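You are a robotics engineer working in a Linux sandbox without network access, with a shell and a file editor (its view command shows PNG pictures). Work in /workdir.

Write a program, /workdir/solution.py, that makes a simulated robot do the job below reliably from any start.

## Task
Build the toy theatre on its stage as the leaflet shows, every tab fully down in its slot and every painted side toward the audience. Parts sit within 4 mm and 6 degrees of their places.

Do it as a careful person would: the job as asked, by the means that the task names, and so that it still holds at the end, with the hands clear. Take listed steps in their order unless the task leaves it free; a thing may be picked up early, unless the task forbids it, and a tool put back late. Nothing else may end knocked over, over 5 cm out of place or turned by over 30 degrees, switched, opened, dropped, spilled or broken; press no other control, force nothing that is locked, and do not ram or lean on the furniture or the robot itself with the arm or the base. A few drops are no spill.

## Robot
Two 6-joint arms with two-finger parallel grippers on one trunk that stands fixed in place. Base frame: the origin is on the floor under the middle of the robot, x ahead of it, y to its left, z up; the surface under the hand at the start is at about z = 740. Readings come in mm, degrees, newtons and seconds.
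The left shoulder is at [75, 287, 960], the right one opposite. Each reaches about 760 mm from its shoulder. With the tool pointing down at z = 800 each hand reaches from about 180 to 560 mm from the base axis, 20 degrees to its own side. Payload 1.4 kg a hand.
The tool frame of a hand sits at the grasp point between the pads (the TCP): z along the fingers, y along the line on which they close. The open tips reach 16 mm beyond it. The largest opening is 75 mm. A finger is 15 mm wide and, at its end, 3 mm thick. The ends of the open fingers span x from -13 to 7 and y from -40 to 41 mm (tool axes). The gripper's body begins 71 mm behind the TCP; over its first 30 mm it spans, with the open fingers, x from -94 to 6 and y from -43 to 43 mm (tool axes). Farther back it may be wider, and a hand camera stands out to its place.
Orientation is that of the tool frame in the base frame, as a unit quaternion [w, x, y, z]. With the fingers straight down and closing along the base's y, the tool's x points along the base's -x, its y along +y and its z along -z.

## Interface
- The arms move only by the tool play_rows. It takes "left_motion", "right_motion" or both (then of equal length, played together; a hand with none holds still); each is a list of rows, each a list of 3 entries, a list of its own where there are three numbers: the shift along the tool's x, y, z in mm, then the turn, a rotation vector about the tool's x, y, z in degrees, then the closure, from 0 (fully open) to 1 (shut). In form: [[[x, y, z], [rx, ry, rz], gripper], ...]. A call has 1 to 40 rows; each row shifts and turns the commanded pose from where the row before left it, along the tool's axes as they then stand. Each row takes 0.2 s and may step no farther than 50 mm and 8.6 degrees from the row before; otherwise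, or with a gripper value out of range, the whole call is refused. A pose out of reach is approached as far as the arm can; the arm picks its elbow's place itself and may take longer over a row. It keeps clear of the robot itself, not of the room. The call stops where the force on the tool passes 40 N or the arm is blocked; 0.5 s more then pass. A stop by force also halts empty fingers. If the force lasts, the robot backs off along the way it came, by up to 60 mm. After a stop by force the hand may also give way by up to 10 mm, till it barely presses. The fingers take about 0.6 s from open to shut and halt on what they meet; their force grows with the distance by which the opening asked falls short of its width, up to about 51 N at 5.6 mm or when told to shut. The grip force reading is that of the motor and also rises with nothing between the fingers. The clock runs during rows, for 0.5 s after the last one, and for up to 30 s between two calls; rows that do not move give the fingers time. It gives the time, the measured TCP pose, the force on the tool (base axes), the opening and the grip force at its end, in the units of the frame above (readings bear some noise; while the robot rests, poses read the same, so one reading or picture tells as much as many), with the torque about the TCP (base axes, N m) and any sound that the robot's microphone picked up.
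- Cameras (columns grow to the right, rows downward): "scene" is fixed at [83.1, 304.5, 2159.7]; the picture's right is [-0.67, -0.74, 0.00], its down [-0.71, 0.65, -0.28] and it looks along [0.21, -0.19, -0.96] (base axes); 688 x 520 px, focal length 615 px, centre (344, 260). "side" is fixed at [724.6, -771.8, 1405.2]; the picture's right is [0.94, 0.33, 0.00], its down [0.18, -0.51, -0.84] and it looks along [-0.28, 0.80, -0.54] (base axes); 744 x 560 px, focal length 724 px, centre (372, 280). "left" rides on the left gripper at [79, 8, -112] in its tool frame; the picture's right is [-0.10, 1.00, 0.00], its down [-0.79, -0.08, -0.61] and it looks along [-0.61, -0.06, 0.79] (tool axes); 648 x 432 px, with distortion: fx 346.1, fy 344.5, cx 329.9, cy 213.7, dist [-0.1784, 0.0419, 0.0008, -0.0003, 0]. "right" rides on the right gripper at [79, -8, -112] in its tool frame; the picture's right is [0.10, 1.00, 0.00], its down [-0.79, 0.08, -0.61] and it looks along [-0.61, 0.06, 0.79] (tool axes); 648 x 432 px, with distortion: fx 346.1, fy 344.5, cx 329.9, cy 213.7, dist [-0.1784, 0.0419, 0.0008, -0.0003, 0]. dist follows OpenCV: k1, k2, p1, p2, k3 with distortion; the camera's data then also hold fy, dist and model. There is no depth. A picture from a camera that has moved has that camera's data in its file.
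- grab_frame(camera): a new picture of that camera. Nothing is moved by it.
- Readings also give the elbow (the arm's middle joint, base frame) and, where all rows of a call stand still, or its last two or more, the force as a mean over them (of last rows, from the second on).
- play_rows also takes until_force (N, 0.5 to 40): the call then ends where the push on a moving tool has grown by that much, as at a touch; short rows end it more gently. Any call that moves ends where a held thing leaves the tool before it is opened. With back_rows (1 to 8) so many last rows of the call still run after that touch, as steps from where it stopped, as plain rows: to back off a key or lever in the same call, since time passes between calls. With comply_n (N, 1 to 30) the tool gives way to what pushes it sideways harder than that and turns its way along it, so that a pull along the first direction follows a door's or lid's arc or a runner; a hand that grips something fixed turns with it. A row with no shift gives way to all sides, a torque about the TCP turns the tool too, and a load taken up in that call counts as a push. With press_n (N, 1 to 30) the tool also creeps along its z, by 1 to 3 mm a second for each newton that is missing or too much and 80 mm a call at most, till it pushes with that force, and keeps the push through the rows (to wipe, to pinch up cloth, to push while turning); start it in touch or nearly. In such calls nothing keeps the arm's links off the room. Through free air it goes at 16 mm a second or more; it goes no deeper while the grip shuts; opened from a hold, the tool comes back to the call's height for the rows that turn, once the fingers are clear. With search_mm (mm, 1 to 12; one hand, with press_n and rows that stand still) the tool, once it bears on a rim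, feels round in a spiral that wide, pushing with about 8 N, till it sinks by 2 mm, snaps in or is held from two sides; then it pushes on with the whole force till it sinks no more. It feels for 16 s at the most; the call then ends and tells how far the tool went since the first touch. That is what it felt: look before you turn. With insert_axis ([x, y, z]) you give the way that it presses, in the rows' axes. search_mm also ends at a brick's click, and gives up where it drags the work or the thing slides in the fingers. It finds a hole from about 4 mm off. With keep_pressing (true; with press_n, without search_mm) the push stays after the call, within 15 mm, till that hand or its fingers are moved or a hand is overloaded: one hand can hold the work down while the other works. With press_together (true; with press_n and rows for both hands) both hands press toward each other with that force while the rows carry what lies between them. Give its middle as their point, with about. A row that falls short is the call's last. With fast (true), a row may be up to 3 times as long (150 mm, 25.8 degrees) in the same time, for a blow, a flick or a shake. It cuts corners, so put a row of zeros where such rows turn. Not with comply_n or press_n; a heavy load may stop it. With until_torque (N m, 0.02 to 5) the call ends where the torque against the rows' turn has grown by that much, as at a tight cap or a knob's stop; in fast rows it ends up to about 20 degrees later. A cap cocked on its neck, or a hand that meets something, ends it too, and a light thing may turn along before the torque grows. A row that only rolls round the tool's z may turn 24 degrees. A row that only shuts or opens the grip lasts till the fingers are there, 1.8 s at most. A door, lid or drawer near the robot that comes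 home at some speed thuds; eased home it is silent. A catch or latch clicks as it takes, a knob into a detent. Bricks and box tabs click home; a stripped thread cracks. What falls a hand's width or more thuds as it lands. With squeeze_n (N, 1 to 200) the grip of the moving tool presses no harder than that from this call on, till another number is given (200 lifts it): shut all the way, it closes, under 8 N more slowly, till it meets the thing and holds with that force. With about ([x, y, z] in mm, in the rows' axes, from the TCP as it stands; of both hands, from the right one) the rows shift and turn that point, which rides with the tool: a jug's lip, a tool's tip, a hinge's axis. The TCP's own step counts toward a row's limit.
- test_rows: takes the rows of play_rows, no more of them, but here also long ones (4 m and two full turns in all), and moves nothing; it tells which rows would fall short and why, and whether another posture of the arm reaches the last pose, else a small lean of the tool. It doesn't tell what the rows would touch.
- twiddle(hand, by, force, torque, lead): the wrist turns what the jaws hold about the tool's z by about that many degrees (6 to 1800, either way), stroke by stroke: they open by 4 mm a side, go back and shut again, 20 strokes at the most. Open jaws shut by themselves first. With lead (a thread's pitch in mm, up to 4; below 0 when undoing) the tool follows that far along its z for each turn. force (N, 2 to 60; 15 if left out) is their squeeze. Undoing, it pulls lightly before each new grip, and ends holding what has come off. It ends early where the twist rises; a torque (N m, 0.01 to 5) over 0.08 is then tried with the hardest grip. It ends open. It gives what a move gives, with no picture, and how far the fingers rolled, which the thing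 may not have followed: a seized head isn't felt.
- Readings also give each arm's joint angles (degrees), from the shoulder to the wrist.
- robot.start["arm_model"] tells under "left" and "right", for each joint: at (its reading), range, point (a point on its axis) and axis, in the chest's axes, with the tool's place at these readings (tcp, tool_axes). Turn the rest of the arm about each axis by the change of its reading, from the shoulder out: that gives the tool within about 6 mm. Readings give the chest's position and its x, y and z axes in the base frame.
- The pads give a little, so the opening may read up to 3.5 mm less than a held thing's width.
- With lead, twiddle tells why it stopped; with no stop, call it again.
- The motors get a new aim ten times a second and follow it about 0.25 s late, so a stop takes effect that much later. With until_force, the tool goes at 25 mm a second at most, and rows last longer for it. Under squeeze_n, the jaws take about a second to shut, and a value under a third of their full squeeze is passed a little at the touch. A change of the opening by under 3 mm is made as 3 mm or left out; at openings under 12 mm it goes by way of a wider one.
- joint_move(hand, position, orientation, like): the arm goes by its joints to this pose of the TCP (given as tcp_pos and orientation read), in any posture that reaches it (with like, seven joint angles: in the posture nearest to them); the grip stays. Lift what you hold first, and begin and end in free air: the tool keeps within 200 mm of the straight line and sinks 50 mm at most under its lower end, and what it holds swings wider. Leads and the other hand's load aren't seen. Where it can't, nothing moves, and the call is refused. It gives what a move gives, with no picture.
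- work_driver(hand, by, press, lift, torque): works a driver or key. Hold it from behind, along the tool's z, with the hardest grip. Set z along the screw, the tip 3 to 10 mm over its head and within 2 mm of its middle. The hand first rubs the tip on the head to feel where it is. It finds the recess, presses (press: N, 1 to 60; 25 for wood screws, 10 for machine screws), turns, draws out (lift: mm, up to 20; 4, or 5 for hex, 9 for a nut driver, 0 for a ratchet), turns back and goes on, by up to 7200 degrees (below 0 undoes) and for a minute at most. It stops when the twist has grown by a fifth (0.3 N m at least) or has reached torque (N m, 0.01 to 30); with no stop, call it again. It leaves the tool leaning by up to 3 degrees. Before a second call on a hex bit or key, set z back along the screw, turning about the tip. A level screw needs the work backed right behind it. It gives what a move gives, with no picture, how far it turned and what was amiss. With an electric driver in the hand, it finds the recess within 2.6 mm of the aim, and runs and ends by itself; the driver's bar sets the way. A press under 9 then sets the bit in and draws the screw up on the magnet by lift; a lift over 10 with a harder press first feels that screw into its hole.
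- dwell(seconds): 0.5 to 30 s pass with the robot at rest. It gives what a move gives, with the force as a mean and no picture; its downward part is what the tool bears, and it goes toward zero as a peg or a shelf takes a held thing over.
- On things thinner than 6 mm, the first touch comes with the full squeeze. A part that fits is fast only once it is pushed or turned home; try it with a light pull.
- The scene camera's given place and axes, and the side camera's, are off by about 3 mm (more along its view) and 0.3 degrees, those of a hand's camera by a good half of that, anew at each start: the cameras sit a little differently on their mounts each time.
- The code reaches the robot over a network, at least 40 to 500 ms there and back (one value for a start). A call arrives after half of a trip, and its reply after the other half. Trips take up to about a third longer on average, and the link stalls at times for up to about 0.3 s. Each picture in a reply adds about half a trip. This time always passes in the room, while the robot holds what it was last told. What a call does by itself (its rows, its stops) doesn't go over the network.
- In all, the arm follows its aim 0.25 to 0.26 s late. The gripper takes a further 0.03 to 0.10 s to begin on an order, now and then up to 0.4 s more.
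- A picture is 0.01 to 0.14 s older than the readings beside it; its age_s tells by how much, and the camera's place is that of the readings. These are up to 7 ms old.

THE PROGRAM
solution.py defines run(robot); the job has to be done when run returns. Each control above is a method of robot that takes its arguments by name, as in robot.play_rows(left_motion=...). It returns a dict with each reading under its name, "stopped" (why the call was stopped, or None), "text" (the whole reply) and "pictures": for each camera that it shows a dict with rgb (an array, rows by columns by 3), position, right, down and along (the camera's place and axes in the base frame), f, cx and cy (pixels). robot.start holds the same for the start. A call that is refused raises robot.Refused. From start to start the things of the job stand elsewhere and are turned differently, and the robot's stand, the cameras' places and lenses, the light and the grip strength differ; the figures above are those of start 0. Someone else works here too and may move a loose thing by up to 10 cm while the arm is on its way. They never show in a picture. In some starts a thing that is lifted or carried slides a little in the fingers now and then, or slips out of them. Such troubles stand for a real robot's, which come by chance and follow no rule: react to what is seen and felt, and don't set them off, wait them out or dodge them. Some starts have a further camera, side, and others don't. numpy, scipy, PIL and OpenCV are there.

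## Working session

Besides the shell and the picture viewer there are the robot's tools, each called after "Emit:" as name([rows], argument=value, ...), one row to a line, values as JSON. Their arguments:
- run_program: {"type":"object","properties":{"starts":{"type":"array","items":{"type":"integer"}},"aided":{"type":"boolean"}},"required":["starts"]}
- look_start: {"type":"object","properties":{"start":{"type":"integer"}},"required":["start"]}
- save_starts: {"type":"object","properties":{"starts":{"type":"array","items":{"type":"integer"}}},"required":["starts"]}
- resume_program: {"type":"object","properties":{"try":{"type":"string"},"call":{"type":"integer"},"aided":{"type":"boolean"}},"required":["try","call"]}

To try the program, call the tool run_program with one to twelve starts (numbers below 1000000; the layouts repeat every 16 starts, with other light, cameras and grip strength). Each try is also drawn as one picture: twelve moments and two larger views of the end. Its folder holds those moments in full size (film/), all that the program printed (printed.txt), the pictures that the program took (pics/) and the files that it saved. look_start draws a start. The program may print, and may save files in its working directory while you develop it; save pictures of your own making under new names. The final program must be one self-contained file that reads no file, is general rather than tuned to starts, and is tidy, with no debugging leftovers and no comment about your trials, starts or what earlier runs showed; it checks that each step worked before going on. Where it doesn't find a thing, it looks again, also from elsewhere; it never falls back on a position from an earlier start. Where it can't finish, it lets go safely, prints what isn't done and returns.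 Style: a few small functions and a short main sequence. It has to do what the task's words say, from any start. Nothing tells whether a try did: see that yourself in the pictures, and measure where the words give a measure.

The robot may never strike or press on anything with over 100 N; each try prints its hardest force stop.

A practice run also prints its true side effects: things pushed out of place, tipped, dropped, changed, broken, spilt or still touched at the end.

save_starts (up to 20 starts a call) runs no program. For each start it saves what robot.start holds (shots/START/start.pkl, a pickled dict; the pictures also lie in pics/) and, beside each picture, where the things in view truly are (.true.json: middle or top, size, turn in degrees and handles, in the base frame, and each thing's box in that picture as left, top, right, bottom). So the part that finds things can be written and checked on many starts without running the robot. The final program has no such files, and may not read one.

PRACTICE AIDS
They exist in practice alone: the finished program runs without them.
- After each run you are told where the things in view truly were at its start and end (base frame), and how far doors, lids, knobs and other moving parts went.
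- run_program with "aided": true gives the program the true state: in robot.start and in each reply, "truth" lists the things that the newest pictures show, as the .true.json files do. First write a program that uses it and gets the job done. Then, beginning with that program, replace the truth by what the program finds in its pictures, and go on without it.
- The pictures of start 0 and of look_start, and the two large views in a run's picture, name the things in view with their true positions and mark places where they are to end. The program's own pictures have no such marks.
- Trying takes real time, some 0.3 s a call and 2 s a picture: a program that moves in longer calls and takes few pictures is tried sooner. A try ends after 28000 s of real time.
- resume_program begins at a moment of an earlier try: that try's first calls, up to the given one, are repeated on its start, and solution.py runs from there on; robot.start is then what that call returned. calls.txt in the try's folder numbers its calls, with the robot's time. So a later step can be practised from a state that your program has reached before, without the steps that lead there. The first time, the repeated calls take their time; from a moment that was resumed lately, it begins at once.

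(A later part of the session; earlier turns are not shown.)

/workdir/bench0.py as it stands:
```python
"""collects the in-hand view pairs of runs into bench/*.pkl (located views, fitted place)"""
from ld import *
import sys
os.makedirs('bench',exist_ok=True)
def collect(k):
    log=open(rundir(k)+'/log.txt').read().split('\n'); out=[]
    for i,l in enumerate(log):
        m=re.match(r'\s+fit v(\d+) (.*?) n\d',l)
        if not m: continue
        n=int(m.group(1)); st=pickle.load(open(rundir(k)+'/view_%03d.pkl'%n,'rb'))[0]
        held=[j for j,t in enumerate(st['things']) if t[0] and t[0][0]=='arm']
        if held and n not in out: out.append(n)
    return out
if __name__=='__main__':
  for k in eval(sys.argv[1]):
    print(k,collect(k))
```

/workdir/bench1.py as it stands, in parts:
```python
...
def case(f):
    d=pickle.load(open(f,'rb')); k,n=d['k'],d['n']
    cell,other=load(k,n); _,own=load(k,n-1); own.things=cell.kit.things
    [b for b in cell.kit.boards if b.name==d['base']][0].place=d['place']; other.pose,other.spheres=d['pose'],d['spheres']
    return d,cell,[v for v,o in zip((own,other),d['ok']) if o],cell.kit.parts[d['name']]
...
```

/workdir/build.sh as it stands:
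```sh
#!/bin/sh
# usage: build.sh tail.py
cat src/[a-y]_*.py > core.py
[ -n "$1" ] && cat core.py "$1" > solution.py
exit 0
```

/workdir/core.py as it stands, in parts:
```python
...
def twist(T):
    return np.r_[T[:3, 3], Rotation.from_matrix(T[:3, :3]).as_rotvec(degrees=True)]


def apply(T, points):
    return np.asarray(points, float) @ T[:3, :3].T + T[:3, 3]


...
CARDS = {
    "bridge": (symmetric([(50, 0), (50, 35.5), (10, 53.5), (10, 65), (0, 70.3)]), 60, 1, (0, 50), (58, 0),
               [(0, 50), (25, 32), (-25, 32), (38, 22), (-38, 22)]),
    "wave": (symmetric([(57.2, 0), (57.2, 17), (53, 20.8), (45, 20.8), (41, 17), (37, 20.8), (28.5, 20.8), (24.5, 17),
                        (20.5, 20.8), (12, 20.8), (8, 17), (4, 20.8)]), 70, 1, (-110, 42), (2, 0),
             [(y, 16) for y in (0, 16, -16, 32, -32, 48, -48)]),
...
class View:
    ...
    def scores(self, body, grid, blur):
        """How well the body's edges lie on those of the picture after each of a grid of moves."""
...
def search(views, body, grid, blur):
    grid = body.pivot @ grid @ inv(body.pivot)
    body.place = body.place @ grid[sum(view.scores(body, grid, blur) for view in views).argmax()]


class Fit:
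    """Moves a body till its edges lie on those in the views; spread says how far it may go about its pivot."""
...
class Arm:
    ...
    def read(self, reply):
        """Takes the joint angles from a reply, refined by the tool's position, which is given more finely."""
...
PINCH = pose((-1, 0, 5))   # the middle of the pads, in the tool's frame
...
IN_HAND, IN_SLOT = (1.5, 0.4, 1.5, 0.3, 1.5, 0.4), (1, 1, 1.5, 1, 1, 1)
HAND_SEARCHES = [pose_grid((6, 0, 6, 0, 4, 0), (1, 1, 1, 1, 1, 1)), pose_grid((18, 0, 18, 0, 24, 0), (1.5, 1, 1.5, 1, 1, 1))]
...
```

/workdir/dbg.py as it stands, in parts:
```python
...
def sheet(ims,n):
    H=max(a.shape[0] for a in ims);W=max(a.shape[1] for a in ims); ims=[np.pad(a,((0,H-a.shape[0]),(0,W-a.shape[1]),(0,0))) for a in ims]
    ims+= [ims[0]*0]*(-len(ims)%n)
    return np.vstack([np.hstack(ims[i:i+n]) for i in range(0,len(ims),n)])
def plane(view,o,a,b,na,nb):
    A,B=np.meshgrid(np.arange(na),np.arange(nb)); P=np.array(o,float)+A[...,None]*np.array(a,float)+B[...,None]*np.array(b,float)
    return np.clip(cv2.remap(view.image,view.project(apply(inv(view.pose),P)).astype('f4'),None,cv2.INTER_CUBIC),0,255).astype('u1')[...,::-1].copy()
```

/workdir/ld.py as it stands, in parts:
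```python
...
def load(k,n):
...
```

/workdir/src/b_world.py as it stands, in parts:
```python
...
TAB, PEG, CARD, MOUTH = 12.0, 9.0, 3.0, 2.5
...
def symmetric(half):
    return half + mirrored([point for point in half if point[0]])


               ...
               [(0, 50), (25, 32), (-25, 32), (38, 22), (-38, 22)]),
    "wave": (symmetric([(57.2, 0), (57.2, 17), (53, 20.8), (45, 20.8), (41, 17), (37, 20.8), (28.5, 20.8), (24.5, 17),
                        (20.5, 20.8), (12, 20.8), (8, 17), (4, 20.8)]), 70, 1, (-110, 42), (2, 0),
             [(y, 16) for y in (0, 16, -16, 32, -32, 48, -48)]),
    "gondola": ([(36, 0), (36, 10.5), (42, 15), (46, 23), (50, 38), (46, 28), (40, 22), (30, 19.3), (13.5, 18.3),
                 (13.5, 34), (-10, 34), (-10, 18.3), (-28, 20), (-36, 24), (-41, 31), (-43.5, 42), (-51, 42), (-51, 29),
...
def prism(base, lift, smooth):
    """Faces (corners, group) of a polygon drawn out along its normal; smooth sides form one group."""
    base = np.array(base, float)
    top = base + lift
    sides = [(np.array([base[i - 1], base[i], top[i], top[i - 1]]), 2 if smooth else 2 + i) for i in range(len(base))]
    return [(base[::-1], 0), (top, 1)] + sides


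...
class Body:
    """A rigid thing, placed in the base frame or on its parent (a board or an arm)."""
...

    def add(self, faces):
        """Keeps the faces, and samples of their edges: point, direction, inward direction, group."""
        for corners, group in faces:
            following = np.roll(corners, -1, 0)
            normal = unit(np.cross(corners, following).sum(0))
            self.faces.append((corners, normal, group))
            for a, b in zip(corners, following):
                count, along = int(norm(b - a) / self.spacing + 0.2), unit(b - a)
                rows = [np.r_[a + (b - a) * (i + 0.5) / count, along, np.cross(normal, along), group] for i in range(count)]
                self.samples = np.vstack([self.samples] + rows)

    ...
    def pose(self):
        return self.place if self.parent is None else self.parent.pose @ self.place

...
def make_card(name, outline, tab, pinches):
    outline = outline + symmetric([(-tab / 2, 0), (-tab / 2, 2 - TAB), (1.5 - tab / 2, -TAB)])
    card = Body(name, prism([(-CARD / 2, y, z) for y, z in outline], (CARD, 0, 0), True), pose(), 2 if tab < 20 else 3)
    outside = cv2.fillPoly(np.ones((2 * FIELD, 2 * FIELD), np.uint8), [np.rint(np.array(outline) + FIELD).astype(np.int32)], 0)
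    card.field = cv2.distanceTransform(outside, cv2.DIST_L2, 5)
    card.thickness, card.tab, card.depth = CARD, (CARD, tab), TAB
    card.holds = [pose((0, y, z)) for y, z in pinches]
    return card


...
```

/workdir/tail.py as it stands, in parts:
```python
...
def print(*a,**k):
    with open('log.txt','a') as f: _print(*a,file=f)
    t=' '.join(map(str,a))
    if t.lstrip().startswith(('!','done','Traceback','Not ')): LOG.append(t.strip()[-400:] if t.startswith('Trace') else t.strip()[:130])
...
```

View /workdir/v/b.png

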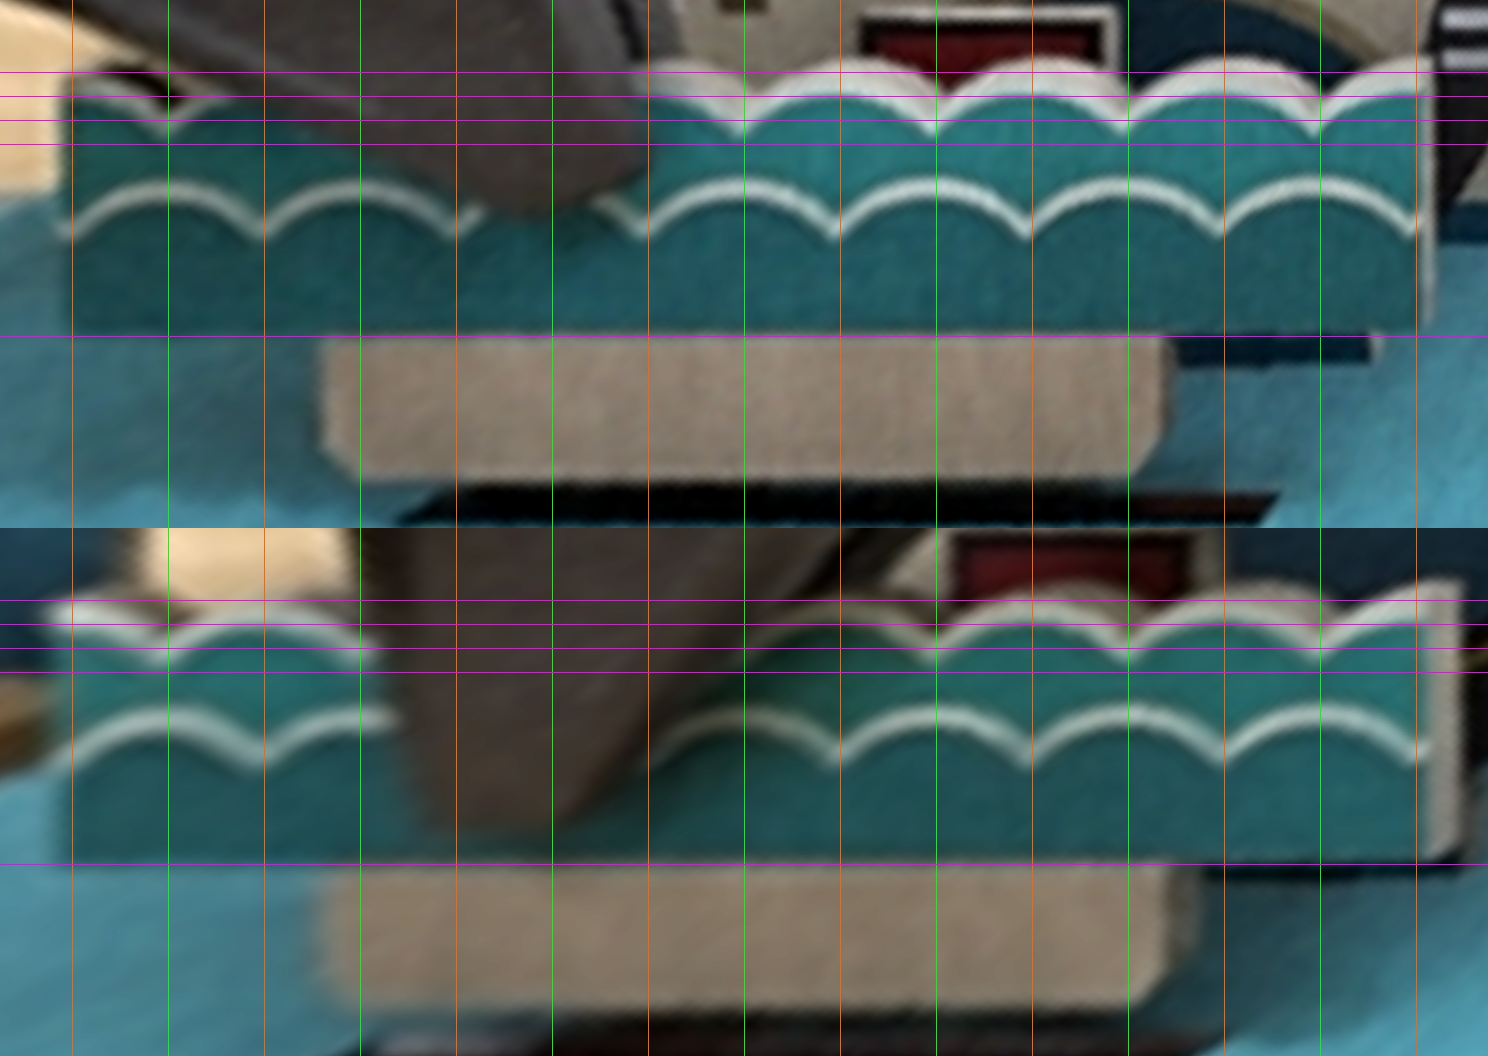

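View /workdir/v/a.png

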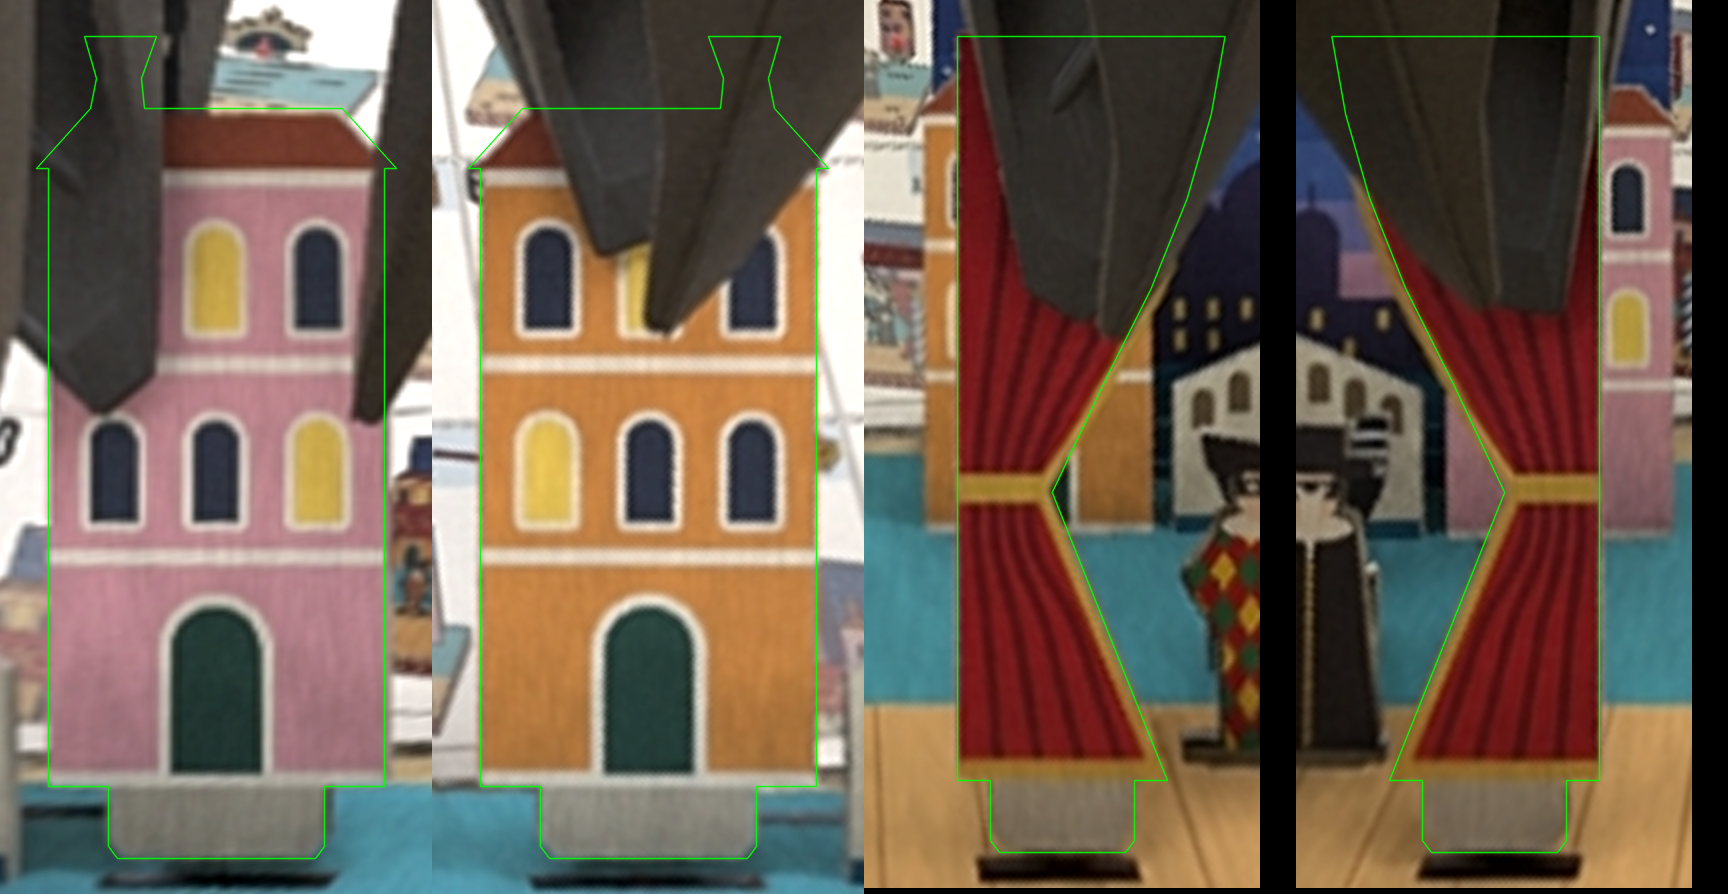

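```bash
cd /workdir; cp -r src src_ctx6a; python3 - <<'E'
import re
p='src/b_world.py'; s=open(p).read()
a=s.index('    "wave": (symmetric'); b=s.index('    "gondola"')
s=s[:a]+'''    "wave": (symmetric([(57, 0)] + [(y, 18 + 4 * abs(np.sin(y * np.pi / 16))) for y in (57, *range(52, -1, -4))]), 70, 1,
             (-110, 42), (2, 0), [(y, 16) for y in (8, -8, 24, -24, 40, -40)]),
'''+s[b:]
a=s.index('    outline = outline + symmetric([(-tab'); b=s.index('    outside = cv2.fillPoly')
s=s[:a]+'''    bare = symmetric([(-tab / 2, 0), (-tab / 2, 2.5 - TAB), (2.5 - tab / 2, -TAB)])
    outline = outline + bare
    card = Body(name, prism([(-CARD / 2, y, z) for y, z in outline], (CARD, 0, 0), True), pose(), 2 if tab < 20 else 3)
    card.add([(np.array([(-CARD / 2 - 0.05, y, z) for y, z in bare[::-1]]), 3)], 1.5)
'''+s[b:]
s=s.replace('''    def add(self, faces):
''','''    def add(self, faces, spacing=None):
''').replace("int(norm(b - a) / self.spacing + 0.2)","int(norm(b - a) / (spacing or self.spacing) + 0.2)")
open(p,'w').write(s)
E
./build.sh
cat > bench2.py <<'E'
"""truth for each hold: the best of wide searches, compared within a hold"""
from bench1 import *
def planar(part): x,_,z,_,t,_=twist(inv(PINCH)@part.place@part.pivot); return np.array([x,z,t])
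def setp(part,p): part.place=PINCH@pose((p[0],0,p[1]),(0,p[2],0))@inv(part.pivot)
if __name__=='__main__':
  out={}
  for f in sorted(glob.glob('bench/*.pkl'))[int(sys.argv[1])::2]:
    d,cell,views,part=case(f); p0=planar(part); res=[]
    for grid in [None]+HAND_SEARCHES:
        setp(part,p0)
        if grid is not None: search(views,part,grid,1.2)
        fit=Fit(views,part,IN_HAND); res.append((fit.count,fit.share,planar(part)))
    out[f]=d['name'],p0,res
  pickle.dump(out,open('b2_%s.pkl'%sys.argv[1],'wb'))
E
(python3 bench2.py 0 & python3 bench2.py 1; wait); python3 - <<'E'
import pickle,numpy as np
np.set_printoptions(precision=1,suppress=True,linewidth=200)
o={**pickle.load(open('/workdir/b2_0.pkl','rb')),**pickle.load(open('/workdir/b2_1.pkl','rb'))}
for f in sorted(o):
    n,p0,res=o[f]; 
    dis=max(np.abs(r[2]-res[0][2]).max() for r in res)
    if dis>1 or np.abs(p0-res[0][2]).max()>5: print(f[6:-4],n[:6],p0,' | '.join('%d %.2f %s'%r for r in res))
E
```

```text
18_0_056 wave [ 0.5 -1.   0.1] 83 0.40 [ 3.7 -0.3  3. ] | 149 0.82 [ 5.5  4.6 -6.7] | 153 0.81 [ 5.5  4.6 -6.8]
18_0_058 wave [-2.4  3.5 -4.3] 144 0.73 [-0.7  4.  -6.7] | 156 0.82 [ 3.9  4.6 -6.6] | 156 0.82 [ 3.9  4.6 -6.6]
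18_0_060 wave [ 5.3  4.7 -6.7] 149 0.78 [ 5.5  4.7 -6.9] | 141 0.80 [ 3.3  4.5 -6.9] | 156 0.83 [ 3.5  4.5 -6.9]
18_0_065 wave [ 0.  -0.9 -0.1] 69 0.38 [0.4 0.1 1.2] | 150 0.75 [-0.   4.2 -7.3] | 160 0.83 [-0.7  4.2 -7.2]
18_0_081 harleq [-1.4 -1.8 -0.2] 88 0.72 [-1.3 -1.8  0.1] | 92 0.77 [ 0.5 -2.8 -2.4] | 88 0.72 [-1.3 -1.8  0.1]
18_0_083 harleq [-0.9 -1.6 -0.2] 88 0.73 [-0.7 -2.3 -0.7] | 82 0.74 [-1.3 -1.9  0.2] | 87 0.74 [-1.8 -1.8  0.9]
18_0_085 harleq [-2.6 -0.7  2.2] 97 0.70 [-3.  -0.7  2.6] | 92 0.69 [-0.8 -2.2 -0.2] | 86 0.68 [-0.6 -2.3 -0.7]
18_13_045 harleq [-0.2 -3.2  0. ] 105 0.74 [-1.  -2.4 -0.2] | 106 0.76 [-1.2 -2.2  0.2] | 96 0.73 [-2.  -1.5  1.3]
18_13_047 harleq [-0.9 -2.8 -0.4] 96 0.77 [-1.1 -2.6 -0.3] | 97 0.72 [-2.5 -1.8  1.5] | 101 0.75 [-1.  -2.5 -0.5]
18_13_052 lady [-1.9 -2.7 -0. ] 93 0.80 [-2.3 -2.1 -0.9] | 89 0.77 [-1.6 -2.2 -1.9] | 98 0.80 [-2.7 -2.  -0.4]
18_13_061 clown [-2.8 -1.1 -1. ] 67 0.68 [-2.4 -1.9 -1.1] | 58 0.62 [-4.4 -1.9  2.5] | 56 0.61 [-4.1 -2.   2.1]
18_13_063 clown [-2.3 -1.5 -0.6] 65 0.79 [-2.5 -2.2 -1. ] | 61 0.75 [-2.4 -2.3 -1.1] | 59 0.77 [-3.5 -1.9  0.9]
18_13_068 doctor [-2.1 -2.7 -0.1] 93 0.82 [-3.  -2.7 -0.9] | 89 0.82 [-3.6 -5.4 -1.3] | 77 0.73 [-2.2 -5.8 -3.2]
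18_13_070 doctor [-3.  -2.7 -0.6] 83 0.78 [-3.4 -2.4 -0.6] | 77 0.71 [-3.7 -5.4 -0.9] | 79 0.72 [-2.3 -5.7 -3.4]
18_13_086 orange [-0.7 -0.7 -0.3] 181 0.79 [-4.8 -0.  -0.3] | 193 0.86 [-4.6  2.2  0.1] | 198 0.87 [-4.3  2.1 -0.1]
18_13_100 backdr [-1.3  1.7 -0.5] 161 0.84 [ 1.7  3.7 -0.8] | 165 0.87 [-0.9  7.6 -0.7] | 172 0.92 [-5.5 14.9 -0.6]
18_13_102 backdr [ 0.8  4.9 -0.7] 155 0.84 [ 0.4  5.1 -0.9] | 159 0.90 [-2.5  9.6 -0.8] | 158 0.91 [-6.2 15.4 -0.8]
18_13_104 backdr [ 0.1  5.9 -0.9] 138 0.88 [-1.1  7.4 -0.8] | 181 0.93 [-5.7 14.7 -0.8] | 173 0.93 [-5.8 14.9 -0.8]
18_13_111 left c [-4.9  1.3  0.7] 121 0.77 [-4.7  1.3  0.6] | 113 0.65 [-6.2 -1.3  0.7] | 121 0.77 [-4.7  1.3  0.6]
21_21_048 wave [-6.3 -0.5  0.6] 111 0.77 [-4.5 -2.1  0.5] | 100 0.76 [-0.9 -2.8  0.7] | 100 0.77 [-0.8 -2.9  0.8]
21_21_050 wave [-7.6 -0.5  0.8] 95 0.74 [-5.8 -1.7  0.3] | 86 0.73 [-0.7 -2.8  0.6] | 88 0.76 [ 0.1 -2.8  0.4]
21_21_052 wave [-6.9 -0.6  0.7] 114 0.77 [-7.2 -1.6  0.4] | 107 0.73 [-1.  -3.   0.9] | 101 0.74 [-0.6 -3.3  1.1]
21_21_054 wave [-7.6 -0.5  0.7] 109 0.78 [-5.3 -2.1  0.5] | 106 0.77 [-0.6 -3.   0.6] | 106 0.77 [-0.6 -3.   0.6]
21_21_056 wave [2.4 7.  0.5] 52 0.33 [1.2 8.9 0.8] | 106 0.79 [ 0.1 -2.8  0.3] | 108 0.83 [-0.5 -3.2  0.9]
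21_21_061 harleq [ 0.1 -0.5 -0.1] 117 0.80 [-1.2 -0.4 -1.1] | 111 0.79 [-0.6 -0.5 -2.1] | 111 0.79 [-0.6 -0.5 -2.1]
21_21_070 lady [ 0.3  0.6 -1.9] 72 0.84 [ 0.9  0.6 -2.1] | 79 0.81 [ 1.6  0.7 -3.4] | 78 0.83 [ 1.1  0.7 -2.7]
21_21_076 lady [ 0.7  1.  -1.8] 72 0.79 [ 0.9  0.7 -1.9] | 70 0.77 [ 0.9  0.7 -1.9] | 74 0.80 [ 1.6  0.7 -3. ]
21_21_080 lady [ 1.1  1.3 -2.6] 77 0.82 [ 0.6  0.6 -1.9] | 76 0.82 [ 0.1  0.6 -1. ] | 75 0.83 [-0.2  0.5 -0.5]
21_21_084 lady [ 0.4  1.8 -1.9] 84 0.85 [ 0.6  0.7 -1.8] | 73 0.70 [ 1.6 -2.1 -3.1] | 84 0.83 [ 0.6  0.6 -1.8]
21_21_114 orange [-2.   1.4 -0.1] 172 0.70 [-4.9  3.3 -0.3] | 209 0.80 [-4.9  5.9  0.6] | 195 0.83 [-4.9  5.9  0.5]
21_21_135 backdr [-7.5 -0.3  0.3] 110 0.60 [-7.3 -2.3  1.3] | 129 0.90 [-4.8  1.8  3.9] | 126 0.89 [-4.8  1.7  3.9]
21_21_155 left c [ 1.  -0.  -0.1] 136 0.58 [ 0.7  1.7 -2.4] | 169 0.74 [-0.1  5.  -1.3] | 172 0.74 [-0.1  5.  -1.4]
21_26_038 gondol [-2.3  0.5  0.6] 83 0.43 [-0.1  0.1 -0.4] | 137 0.84 [1.9 5.1 4.4] | 144 0.87 [1.8 5.2 4.4]
21_26_080 wave [ 5.8  6.2 -5.8] 114 0.70 [ 2.3  4.8 -5.4] | 115 0.80 [-0.6  4.  -5.4] | 115 0.79 [-0.6  4.  -5.4]
21_26_082 wave [ 6.1  6.3 -6.2] 120 0.76 [ 3.6  5.2 -5.1] | 128 0.80 [-0.6  3.8 -5.4] | 132 0.77 [-0.7  3.9 -5.4]
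21_26_084 wave [ 5.8  5.9 -6.3] 132 0.75 [ 2.9  5.  -5.4] | 134 0.79 [-0.7  4.1 -5.4] | 141 0.81 [-0.9  4.1 -5.4]
21_26_086 wave [ 6.2  6.3 -6. ] 127 0.77 [ 4.8  5.7 -5.2] | 141 0.78 [-0.4  4.  -5.6] | 137 0.80 [-0.4  4.  -5.6]
21_26_088 wave [ 6.   6.2 -6.2] 137 0.80 [ 4.8  5.6 -5.4] | 141 0.80 [-0.4  4.1 -5.7] | 149 0.81 [-0.7  4.1 -5.6]
21_26_090 wave [ 6.3  6.2 -6.4] 132 0.78 [ 4.6  5.4 -5.4] | 138 0.77 [-0.8  3.9 -5.5] | 136 0.77 [-0.9  3.9 -5.5]
21_26_092 wave [ 5.8  5.8 -6.6] 131 0.72 [ 3.1  5.  -5.5] | 146 0.80 [-0.7  3.9 -5.5] | 136 0.79 [-0.6  3.9 -5.5]
21_26_094 wave [ 6.   5.9 -6.2] 127 0.71 [ 3.1  5.1 -5.6] | 132 0.72 [-0.8  4.1 -5.6] | 133 0.74 [-1.   4.1 -5.6]
21_26_097 wave [ 6.   6.2 -6.3] 102 0.68 [ 7.   6.1 -5.6] | 140 0.80 [-0.9  3.9 -5.6] | 135 0.78 [-1.   4.  -5.6]
21_26_099 wave [ 5.8  5.7 -5.8] 127 0.71 [ 6.2  6.  -5.7] | 173 0.82 [-1.1  4.  -5.6] | 160 0.83 [-1.1  3.9 -5.6]
21_26_101 wave [ 5.2  5.8 -6. ] 124 0.70 [ 2.7  4.9 -5.5] | 159 0.86 [-1.   3.9 -5.5] | 153 0.81 [-1.   3.9 -5.6]
21_26_103 wave [ 4.6  5.5 -5.6] 125 0.71 [ 3.2  5.1 -5.5] | 142 0.80 [-1.2  3.9 -5.5] | 148 0.80 [-1.2  3.9 -5.5]
21_26_105 wave [ 4.7  5.6 -5.7] 118 0.73 [ 3.1  5.1 -5.6] | 141 0.81 [-1.   4.  -5.7] | 136 0.79 [-1.   4.  -5.6]
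21_26_107 wave [ 4.3  5.5 -5.7] 122 0.70 [ 2.6  4.9 -5.7] | 144 0.85 [-0.9  3.9 -5.6] | 151 0.86 [-1.   3.9 -5.5]
21_26_109 wave [ 4.6  5.5 -5.8] 119 0.74 [ 2.5  4.7 -5.7] | 122 0.79 [-1.   3.9 -5.7] | 129 0.78 [-0.9  3.9 -5.7]
21_26_111 wave [ 5.4  5.9 -6.4] 125 0.73 [ 4.7  5.6 -5.7] | 138 0.77 [-1.   4.  -5.7] | 136 0.77 [-1.   4.  -5.7]
21_26_113 wave [ 5.4  5.8 -6.3] 106 0.68 [ 4.4  5.5 -5.8] | 129 0.78 [-0.9  4.  -5.8] | 131 0.77 [-0.8  3.9 -5.8]
21_26_115 wave [ 5.3  5.7 -5.9] 113 0.67 [ 4.4  5.4 -5.7] | 149 0.82 [-0.9  3.9 -5.7] | 143 0.83 [-1.   3.9 -5.7]
21_26_117 wave [ 5.   5.5 -5.9] 94 0.67 [ 4.5  5.6 -5.9] | 103 0.72 [-1.   4.  -5.9] | 105 0.73 [-1.1  4.  -5.9]
21_26_120 wave [ 5.7  6.1 -6.3] 127 0.68 [ 5.8  7.7 -8.2] | 157 0.85 [-1.3  5.4 -8.3] | 163 0.84 [-1.3  5.4 -8.3]
21_26_122 wave [ 6.   7.7 -6.4] 110 0.66 [ 6.3  7.5 -8.2] | 150 0.85 [-1.4  5.  -8.2] | 145 0.83 [-1.4  5.  -8.1]
21_26_124 wave [ 6.3  6.9 -6.5] 133 0.77 [ 3.   6.4 -8. ] | 144 0.85 [-1.4  5.  -8.1] | 153 0.84 [-1.5  5.  -8.1]
21_26_126 wave [ 7.7  7.9 -7. ] 111 0.66 [ 8.8  8.4 -8.3] | 117 0.66 [12.5  9.6 -8.3] | 142 0.82 [-1.4  5.  -8.2]
21_26_128 wave [ 4.9  7.3 -8.9] 139 0.73 [ 3.7  6.7 -8.3] | 149 0.80 [-1.4  5.1 -8.2] | 156 0.83 [-1.4  5.1 -8.3]
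21_26_130 wave [ 4.9  7.1 -8.4] 96 0.71 [ 3.6  6.6 -8.3] | 112 0.76 [-1.4  4.9 -8.3] | 112 0.76 [-1.4  4.9 -8.3]
21_26_132 wave [ 4.9  6.9 -8.4] 87 0.66 [ 4.   6.7 -8.4] | 101 0.73 [-1.4  5.  -8.3] | 108 0.72 [-1.4  5.  -8.4]
21_26_134 wave [ 5.5  7.5 -8.9] 98 0.65 [ 5.5  7.2 -8.3] | 132 0.82 [-1.3  5.  -8.3] | 132 0.81 [-1.3  4.9 -8.3]
21_26_136 wave [ 5.5  7.2 -8.4] 102 0.65 [ 5.6  7.4 -8.3] | 124 0.73 [-1.4  5.  -8.4] | 127 0.77 [-1.4  5.  -8.4]
21_26_138 wave [ 5.5  7.3 -8.6] 129 0.72 [ 4.4  6.9 -8.4] | 143 0.79 [-1.3  5.  -8.4] | 144 0.81 [-1.4  5.  -8.4]
21_26_140 wave [ 5.2  7.2 -8.7] 112 0.71 [ 5.   7.1 -8.4] | 132 0.79 [-1.5  4.9 -8.4] | 134 0.78 [-1.5  4.9 -8.4]
21_26_142 wave [ 5.1  7.1 -8.7] 98 0.65 [ 4.1  6.9 -8.4] | 109 0.76 [-1.3  5.  -8.4] | 109 0.71 [-1.3  5.  -8.5]
```

```bash
cd /workdir; cat > bench3.py <<'E'
"""candidates per case: top peaks of the search, each refined"""
from bench2 import *
I=pose()[None]
def tabpos(part): # tab ends in the pad frame
    T=inv(PINCH)@part.place; e=apply(T,[(0,part.tab[1]/2,-TAB),(0,-part.tab[1]/2,-TAB)]); return e
if __name__=='__main__':
  out={}
  for f in sorted(glob.glob('bench/*.pkl'))[int(sys.argv[1])::2]:
    d,cell,views,part=case(f)
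    if d['name'] not in CARDS: continue
    p0=planar(part); setp(part,p0); start=part.place; grid=part.pivot@HAND_SEARCHES[1]@inv(part.pivot)
    sc=sum(v.scores(part,grid,1.2) for v in views); ends=(grid[:,:3,:3]@np.array([0,0,-TAB]))+grid[:,:3,3]
    res=[]; cands=[pose()]
    for _ in range(5):
        i=sc.argmax(); cands.append(grid[i]); sc[norm(ends-ends[i],axis=1)<2.5]=-1e9
    for c in cands:
        part.place=start@c; fit=Fit(views,part,IN_HAND)
        res.append(dict(count=fit.count,share=fit.share,p=planar(part),place=part.place,s=[[v.scores(part,I,b)[0] for v in views] for b in (0.6,1.2)]))
    out[f]=d['name'],p0,res,part.tab
  pickle.dump(out,open('b3_%s.pkl'%sys.argv[1],'wb'))
E
(python3 bench3.py 0 & python3 bench3.py 1; wait); cat > t57.py <<'E'
from dbg import *
np.set_printoptions(precision=1,suppress=True,linewidth=200)
o={**pickle.load(open('/workdir/b3_0.pkl','rb')),**pickle.load(open('/workdir/b3_1.pkl','rb'))}
for f in sorted(o):
    n,p0,res,tab=o[f]
    for r in res: r['S']=sum(r['s'][0]); r['L']=r['count']-1.4*(r['count']/r['share']-r['count'])
    best=max(res,key=lambda r:r['S'])
    off=lambda r:apply(inv(best['place'])@r['place'],(0,0,-TAB))[1:]+(0,TAB)
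    wrong=[r for r in res if np.abs(off(r)).max()>1.3]
    if not wrong: continue
    w=max(wrong,key=lambda r:r['S']); l=max(res,key=lambda r:r['L'])
    if w['S']>0.85*best['S'] or np.abs(off(l)).max()>1.3: print(f[6:-4],n[:6],best['p'],'S %.1f L %d'%(best['S'],best['L']),'| 2nd',off(w),'S %.1f L %d'%(w['S'],w['L']),'| L-best',off(l),'| local',off(res[0]))
E
python3 t57.py
```

```text
18_0_058 wave [ 5.5  4.7 -6.9] S 84.9 L 103 | 2nd [ 1.5 -0.2] S 81.1 L 106 | L-best [ 1.5 -0.2] | local [ 6.2 -0.1]
18_0_060 wave [ 3.5  4.5 -6.9] S 77.7 L 109 | 2nd [-2.  0.] S 71.7 L 78 | L-best [-0.  0.] | local [-2.  0.]
18_0_065 wave [-0.7  4.2 -7.2] S 86.7 L 115 | 2nd [-2.1  0.1] S 79.0 L 70 | L-best [0. 0.] | local [-4.7  4.6]
18_0_081 harleq [-1.3 -1.8  0.1] S 37.0 L 38 | 2nd [ 1.9 -0.4] S 34.2 L -8 | L-best [-0.  0.] | local [-0.  0.]
18_0_083 harleq [ 0.6 -3.  -2.7] S 38.7 L 49 | 2nd [-1.6 -0. ] S 33.6 L 24 | L-best [-0.  0.] | local [-0.5  0. ]
18_0_085 harleq [-3.  -0.7  2.6] S 38.7 L 39 | 2nd [1.4 0.1] S 37.0 L 23 | L-best [-0.  0.] | local [-0.  0.]
18_13_034 wave [ 0.4 -1.9  0.2] S 87.1 L 142 | 2nd [-1.5 -0.2] S 76.0 L 88 | L-best [-0. -0.] | local [-0. -0.]
18_13_047 harleq [ 1.6 -3.8 -4.5] S 45.2 L 11 | 2nd [-1.5  0.3] S 40.5 L 36 | L-best [-1.1  0.2] | local [-1.1  0.2]
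18_13_061 clown [-2.3 -1.8 -1.2] S 35.2 L 23 | 2nd [ 1.4 -0.8] S 29.3 L 27 | L-best [ 1.4 -0.8] | local [0.  0.1]
18_13_063 clown [-2.5 -2.2 -1. ] S 27.4 L 41 | 2nd [-1.6  0.5] S 23.3 L 16 | L-best [ 0.1 -0.2] | local [-0.  0.]
18_13_068 doctor [ 0.4 -4.4 -6.9] S 44.4 L -20 | 2nd [-2.  -0.6] S 44.0 L 67 | L-best [-2.  -0.6] | local [-2.1 -0.6]
18_13_086 orange [-4.3  2.1 -0.1] S 85.9 L 157 | 2nd [  0.2 -12.1] S 84.5 L 142 | L-best [-0.  0.] | local [-0.1  2.1]
18_13_093 backdr [1.3 0.4 0.3] S 84.9 L 143 | 2nd [ 0.1 -5.2] S 77.3 L 137 | L-best [-0.   0.2] | local [0.  0.1]
18_13_095 backdr [ 1.9  1.2 -0.2] S 85.9 L 75 | 2nd [-0.3  4.3] S 74.2 L 124 | L-best [-0.2 -4.9] | local [-0.2  0.1]
18_13_100 backdr [-5.5 14.9 -0.6] S 94.5 L 152 | 2nd [ 0.  -6.6] S 88.2 L 125 | L-best [-0.  0.] | local [ 0.  13.2]
18_13_102 backdr [-6.2 15.4 -0.8] S 86.6 L 116 | 2nd [-0.  -6.6] S 84.6 L 122 | L-best [-0.  -0.1] | local [-0.  12.1]
18_13_104 backdr [-9.3 20.4 -0.6] S 95.4 L 157 | 2nd [0. 4.] S 93.3 L 158 | L-best [0. 4.] | local [ 0.  15.3]
20_13_010 right  [-4.  -0.4 -0.7] S 67.4 L 138 | 2nd [-1.6  2.8] S 58.8 L 63 | L-best [-0.2  0. ] | local [0. 0.]
20_13_012 right  [-4.1 -0.2 -0.6] S 67.8 L 123 | 2nd [-3.  -0.1] S 58.6 L 69 | L-best [ 0.1 -0. ] | local [ 0. -0.]
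21_21_021 bridge [-1.4  0.8 -0.3] S 91.3 L 107 | 2nd [-3.7  0.1] S 79.8 L 103 | L-best [ 0.1 -0. ] | local [ 0. -0.]
21_21_048 wave [-0.1 -3.   0.9] S 55.8 L 45 | 2nd [-4.7  0.3] S 41.4 L 63 | L-best [-4.7  0.3] | local [-4.7  0.3]
21_21_052 wave [-0.7 -3.   0.6] S 58.8 L 62 | 2nd [-15.   -0.2] S 45.1 L 21 | L-best [-6.7  0. ] | local [-6.7  0. ]
21_21_074 lady [ 0.7  0.6 -1.9] S 28.9 L 55 | 2nd [-1.6  0.1] S 27.8 L 16 | L-best [-0.  0.] | local [-0.  0.]
21_21_078 lady [-0.6  0.6  0.5] S 34.0 L 68 | 2nd [1.6 0.4] S 29.2 L 45 | L-best [0. 0.] | local [ 0.8 -0. ]
21_21_082 lady [-0.8  0.7  0.3] S 31.9 L 56 | 2nd [ 1.7 -0. ] S 30.1 L 35 | L-best [-0.  0.] | local [ 0.6 -0. ]
21_21_098 doctor [ 0.5 -2.7 -3.5] S 45.0 L 70 | 2nd [-1.3  0.1] S 41.9 L 103 | L-best [-1.3  0.1] | local [-1.   0.1]
21_21_114 orange [-4.9  3.3 -0.3] S 68.6 L 68 | 2nd [ 0.4 -2.4] S 64.1 L 134 | L-best [ 0.4 -2.5] | local [-0. -0.]
21_21_124 orange [-4.6  5.7  0.4] S 68.6 L 122 | 2nd [0.  2.5] S 62.9 L 85 | L-best [-0.1  0. ] | local [0. 0.]
21_21_133 backdr [-7.5 -0.3  0.3] S 79.6 L 103 | 2nd [-0.4 -9.6] S 72.9 L 38 | L-best [0.1 0.1] | local [-0.  0.]
21_21_137 backdr [-4.8  1.7  4. ] S 77.6 L 92 | 2nd [-0.2 -8.3] S 74.2 L 60 | L-best [-0.  -0.1] | local [-0.  -0.1]
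21_21_141 backdr [-4.9  1.6  4. ] S 81.0 L 108 | 2nd [-0.2 -8.3] S 69.3 L 61 | L-best [-0. -0.] | local [-0.1 -0. ]
21_21_143 backdr [-5.1  1.6  4.2] S 81.1 L 102 | 2nd [-0.5 -6.7] S 72.5 L 90 | L-best [-0.2 -0.1] | local [-0.1 -0.1]
21_21_145 backdr [-4.6  1.8  4. ] S 79.5 L 111 | 2nd [-0.2 -6.3] S 77.5 L 96 | L-best [0.1 0.1] | local [0.1 0. ]
```

```bash
cd /workdir; cat > t58.py <<'E'
from bench2 import *
o={**pickle.load(open('/workdir/b3_0.pkl','rb')),**pickle.load(open('/workdir/b3_1.pkl','rb'))}
ims=[]
for f in sys.argv[1:]:
    f='bench/%s.pkl'%f; d,cell,views,part=case(f); res=o[f][2]
    best=max(res,key=lambda r:sum(r['s'][0])); part.place=best['place']; v=views[-1]; T=part.pose; S=3; hw=int(part.high[1]+8)
    im=np.clip(plane(v,apply(T,(-1.5,hw,40)),-T[:3,1]/S,-T[:3,2]/S,2*hw*S,70*S)*1.5,0,255).astype('u1')
    q=part.faces[0][0][:,1:]; cv2.polylines(im,[(np.c_[(hw-q[:,0])*S,(40-q[:,1])*S]*16).astype('i4')],True,(0,255,0),1,cv2.LINE_AA,4); ims.append(im)
cv2.imwrite('v/a.png',sheet(ims,2))
E
python3 t58.py 18_13_093 18_13_095 18_13_100 18_13_104 21_21_133 21_21_145
```

```text
(no output)
```

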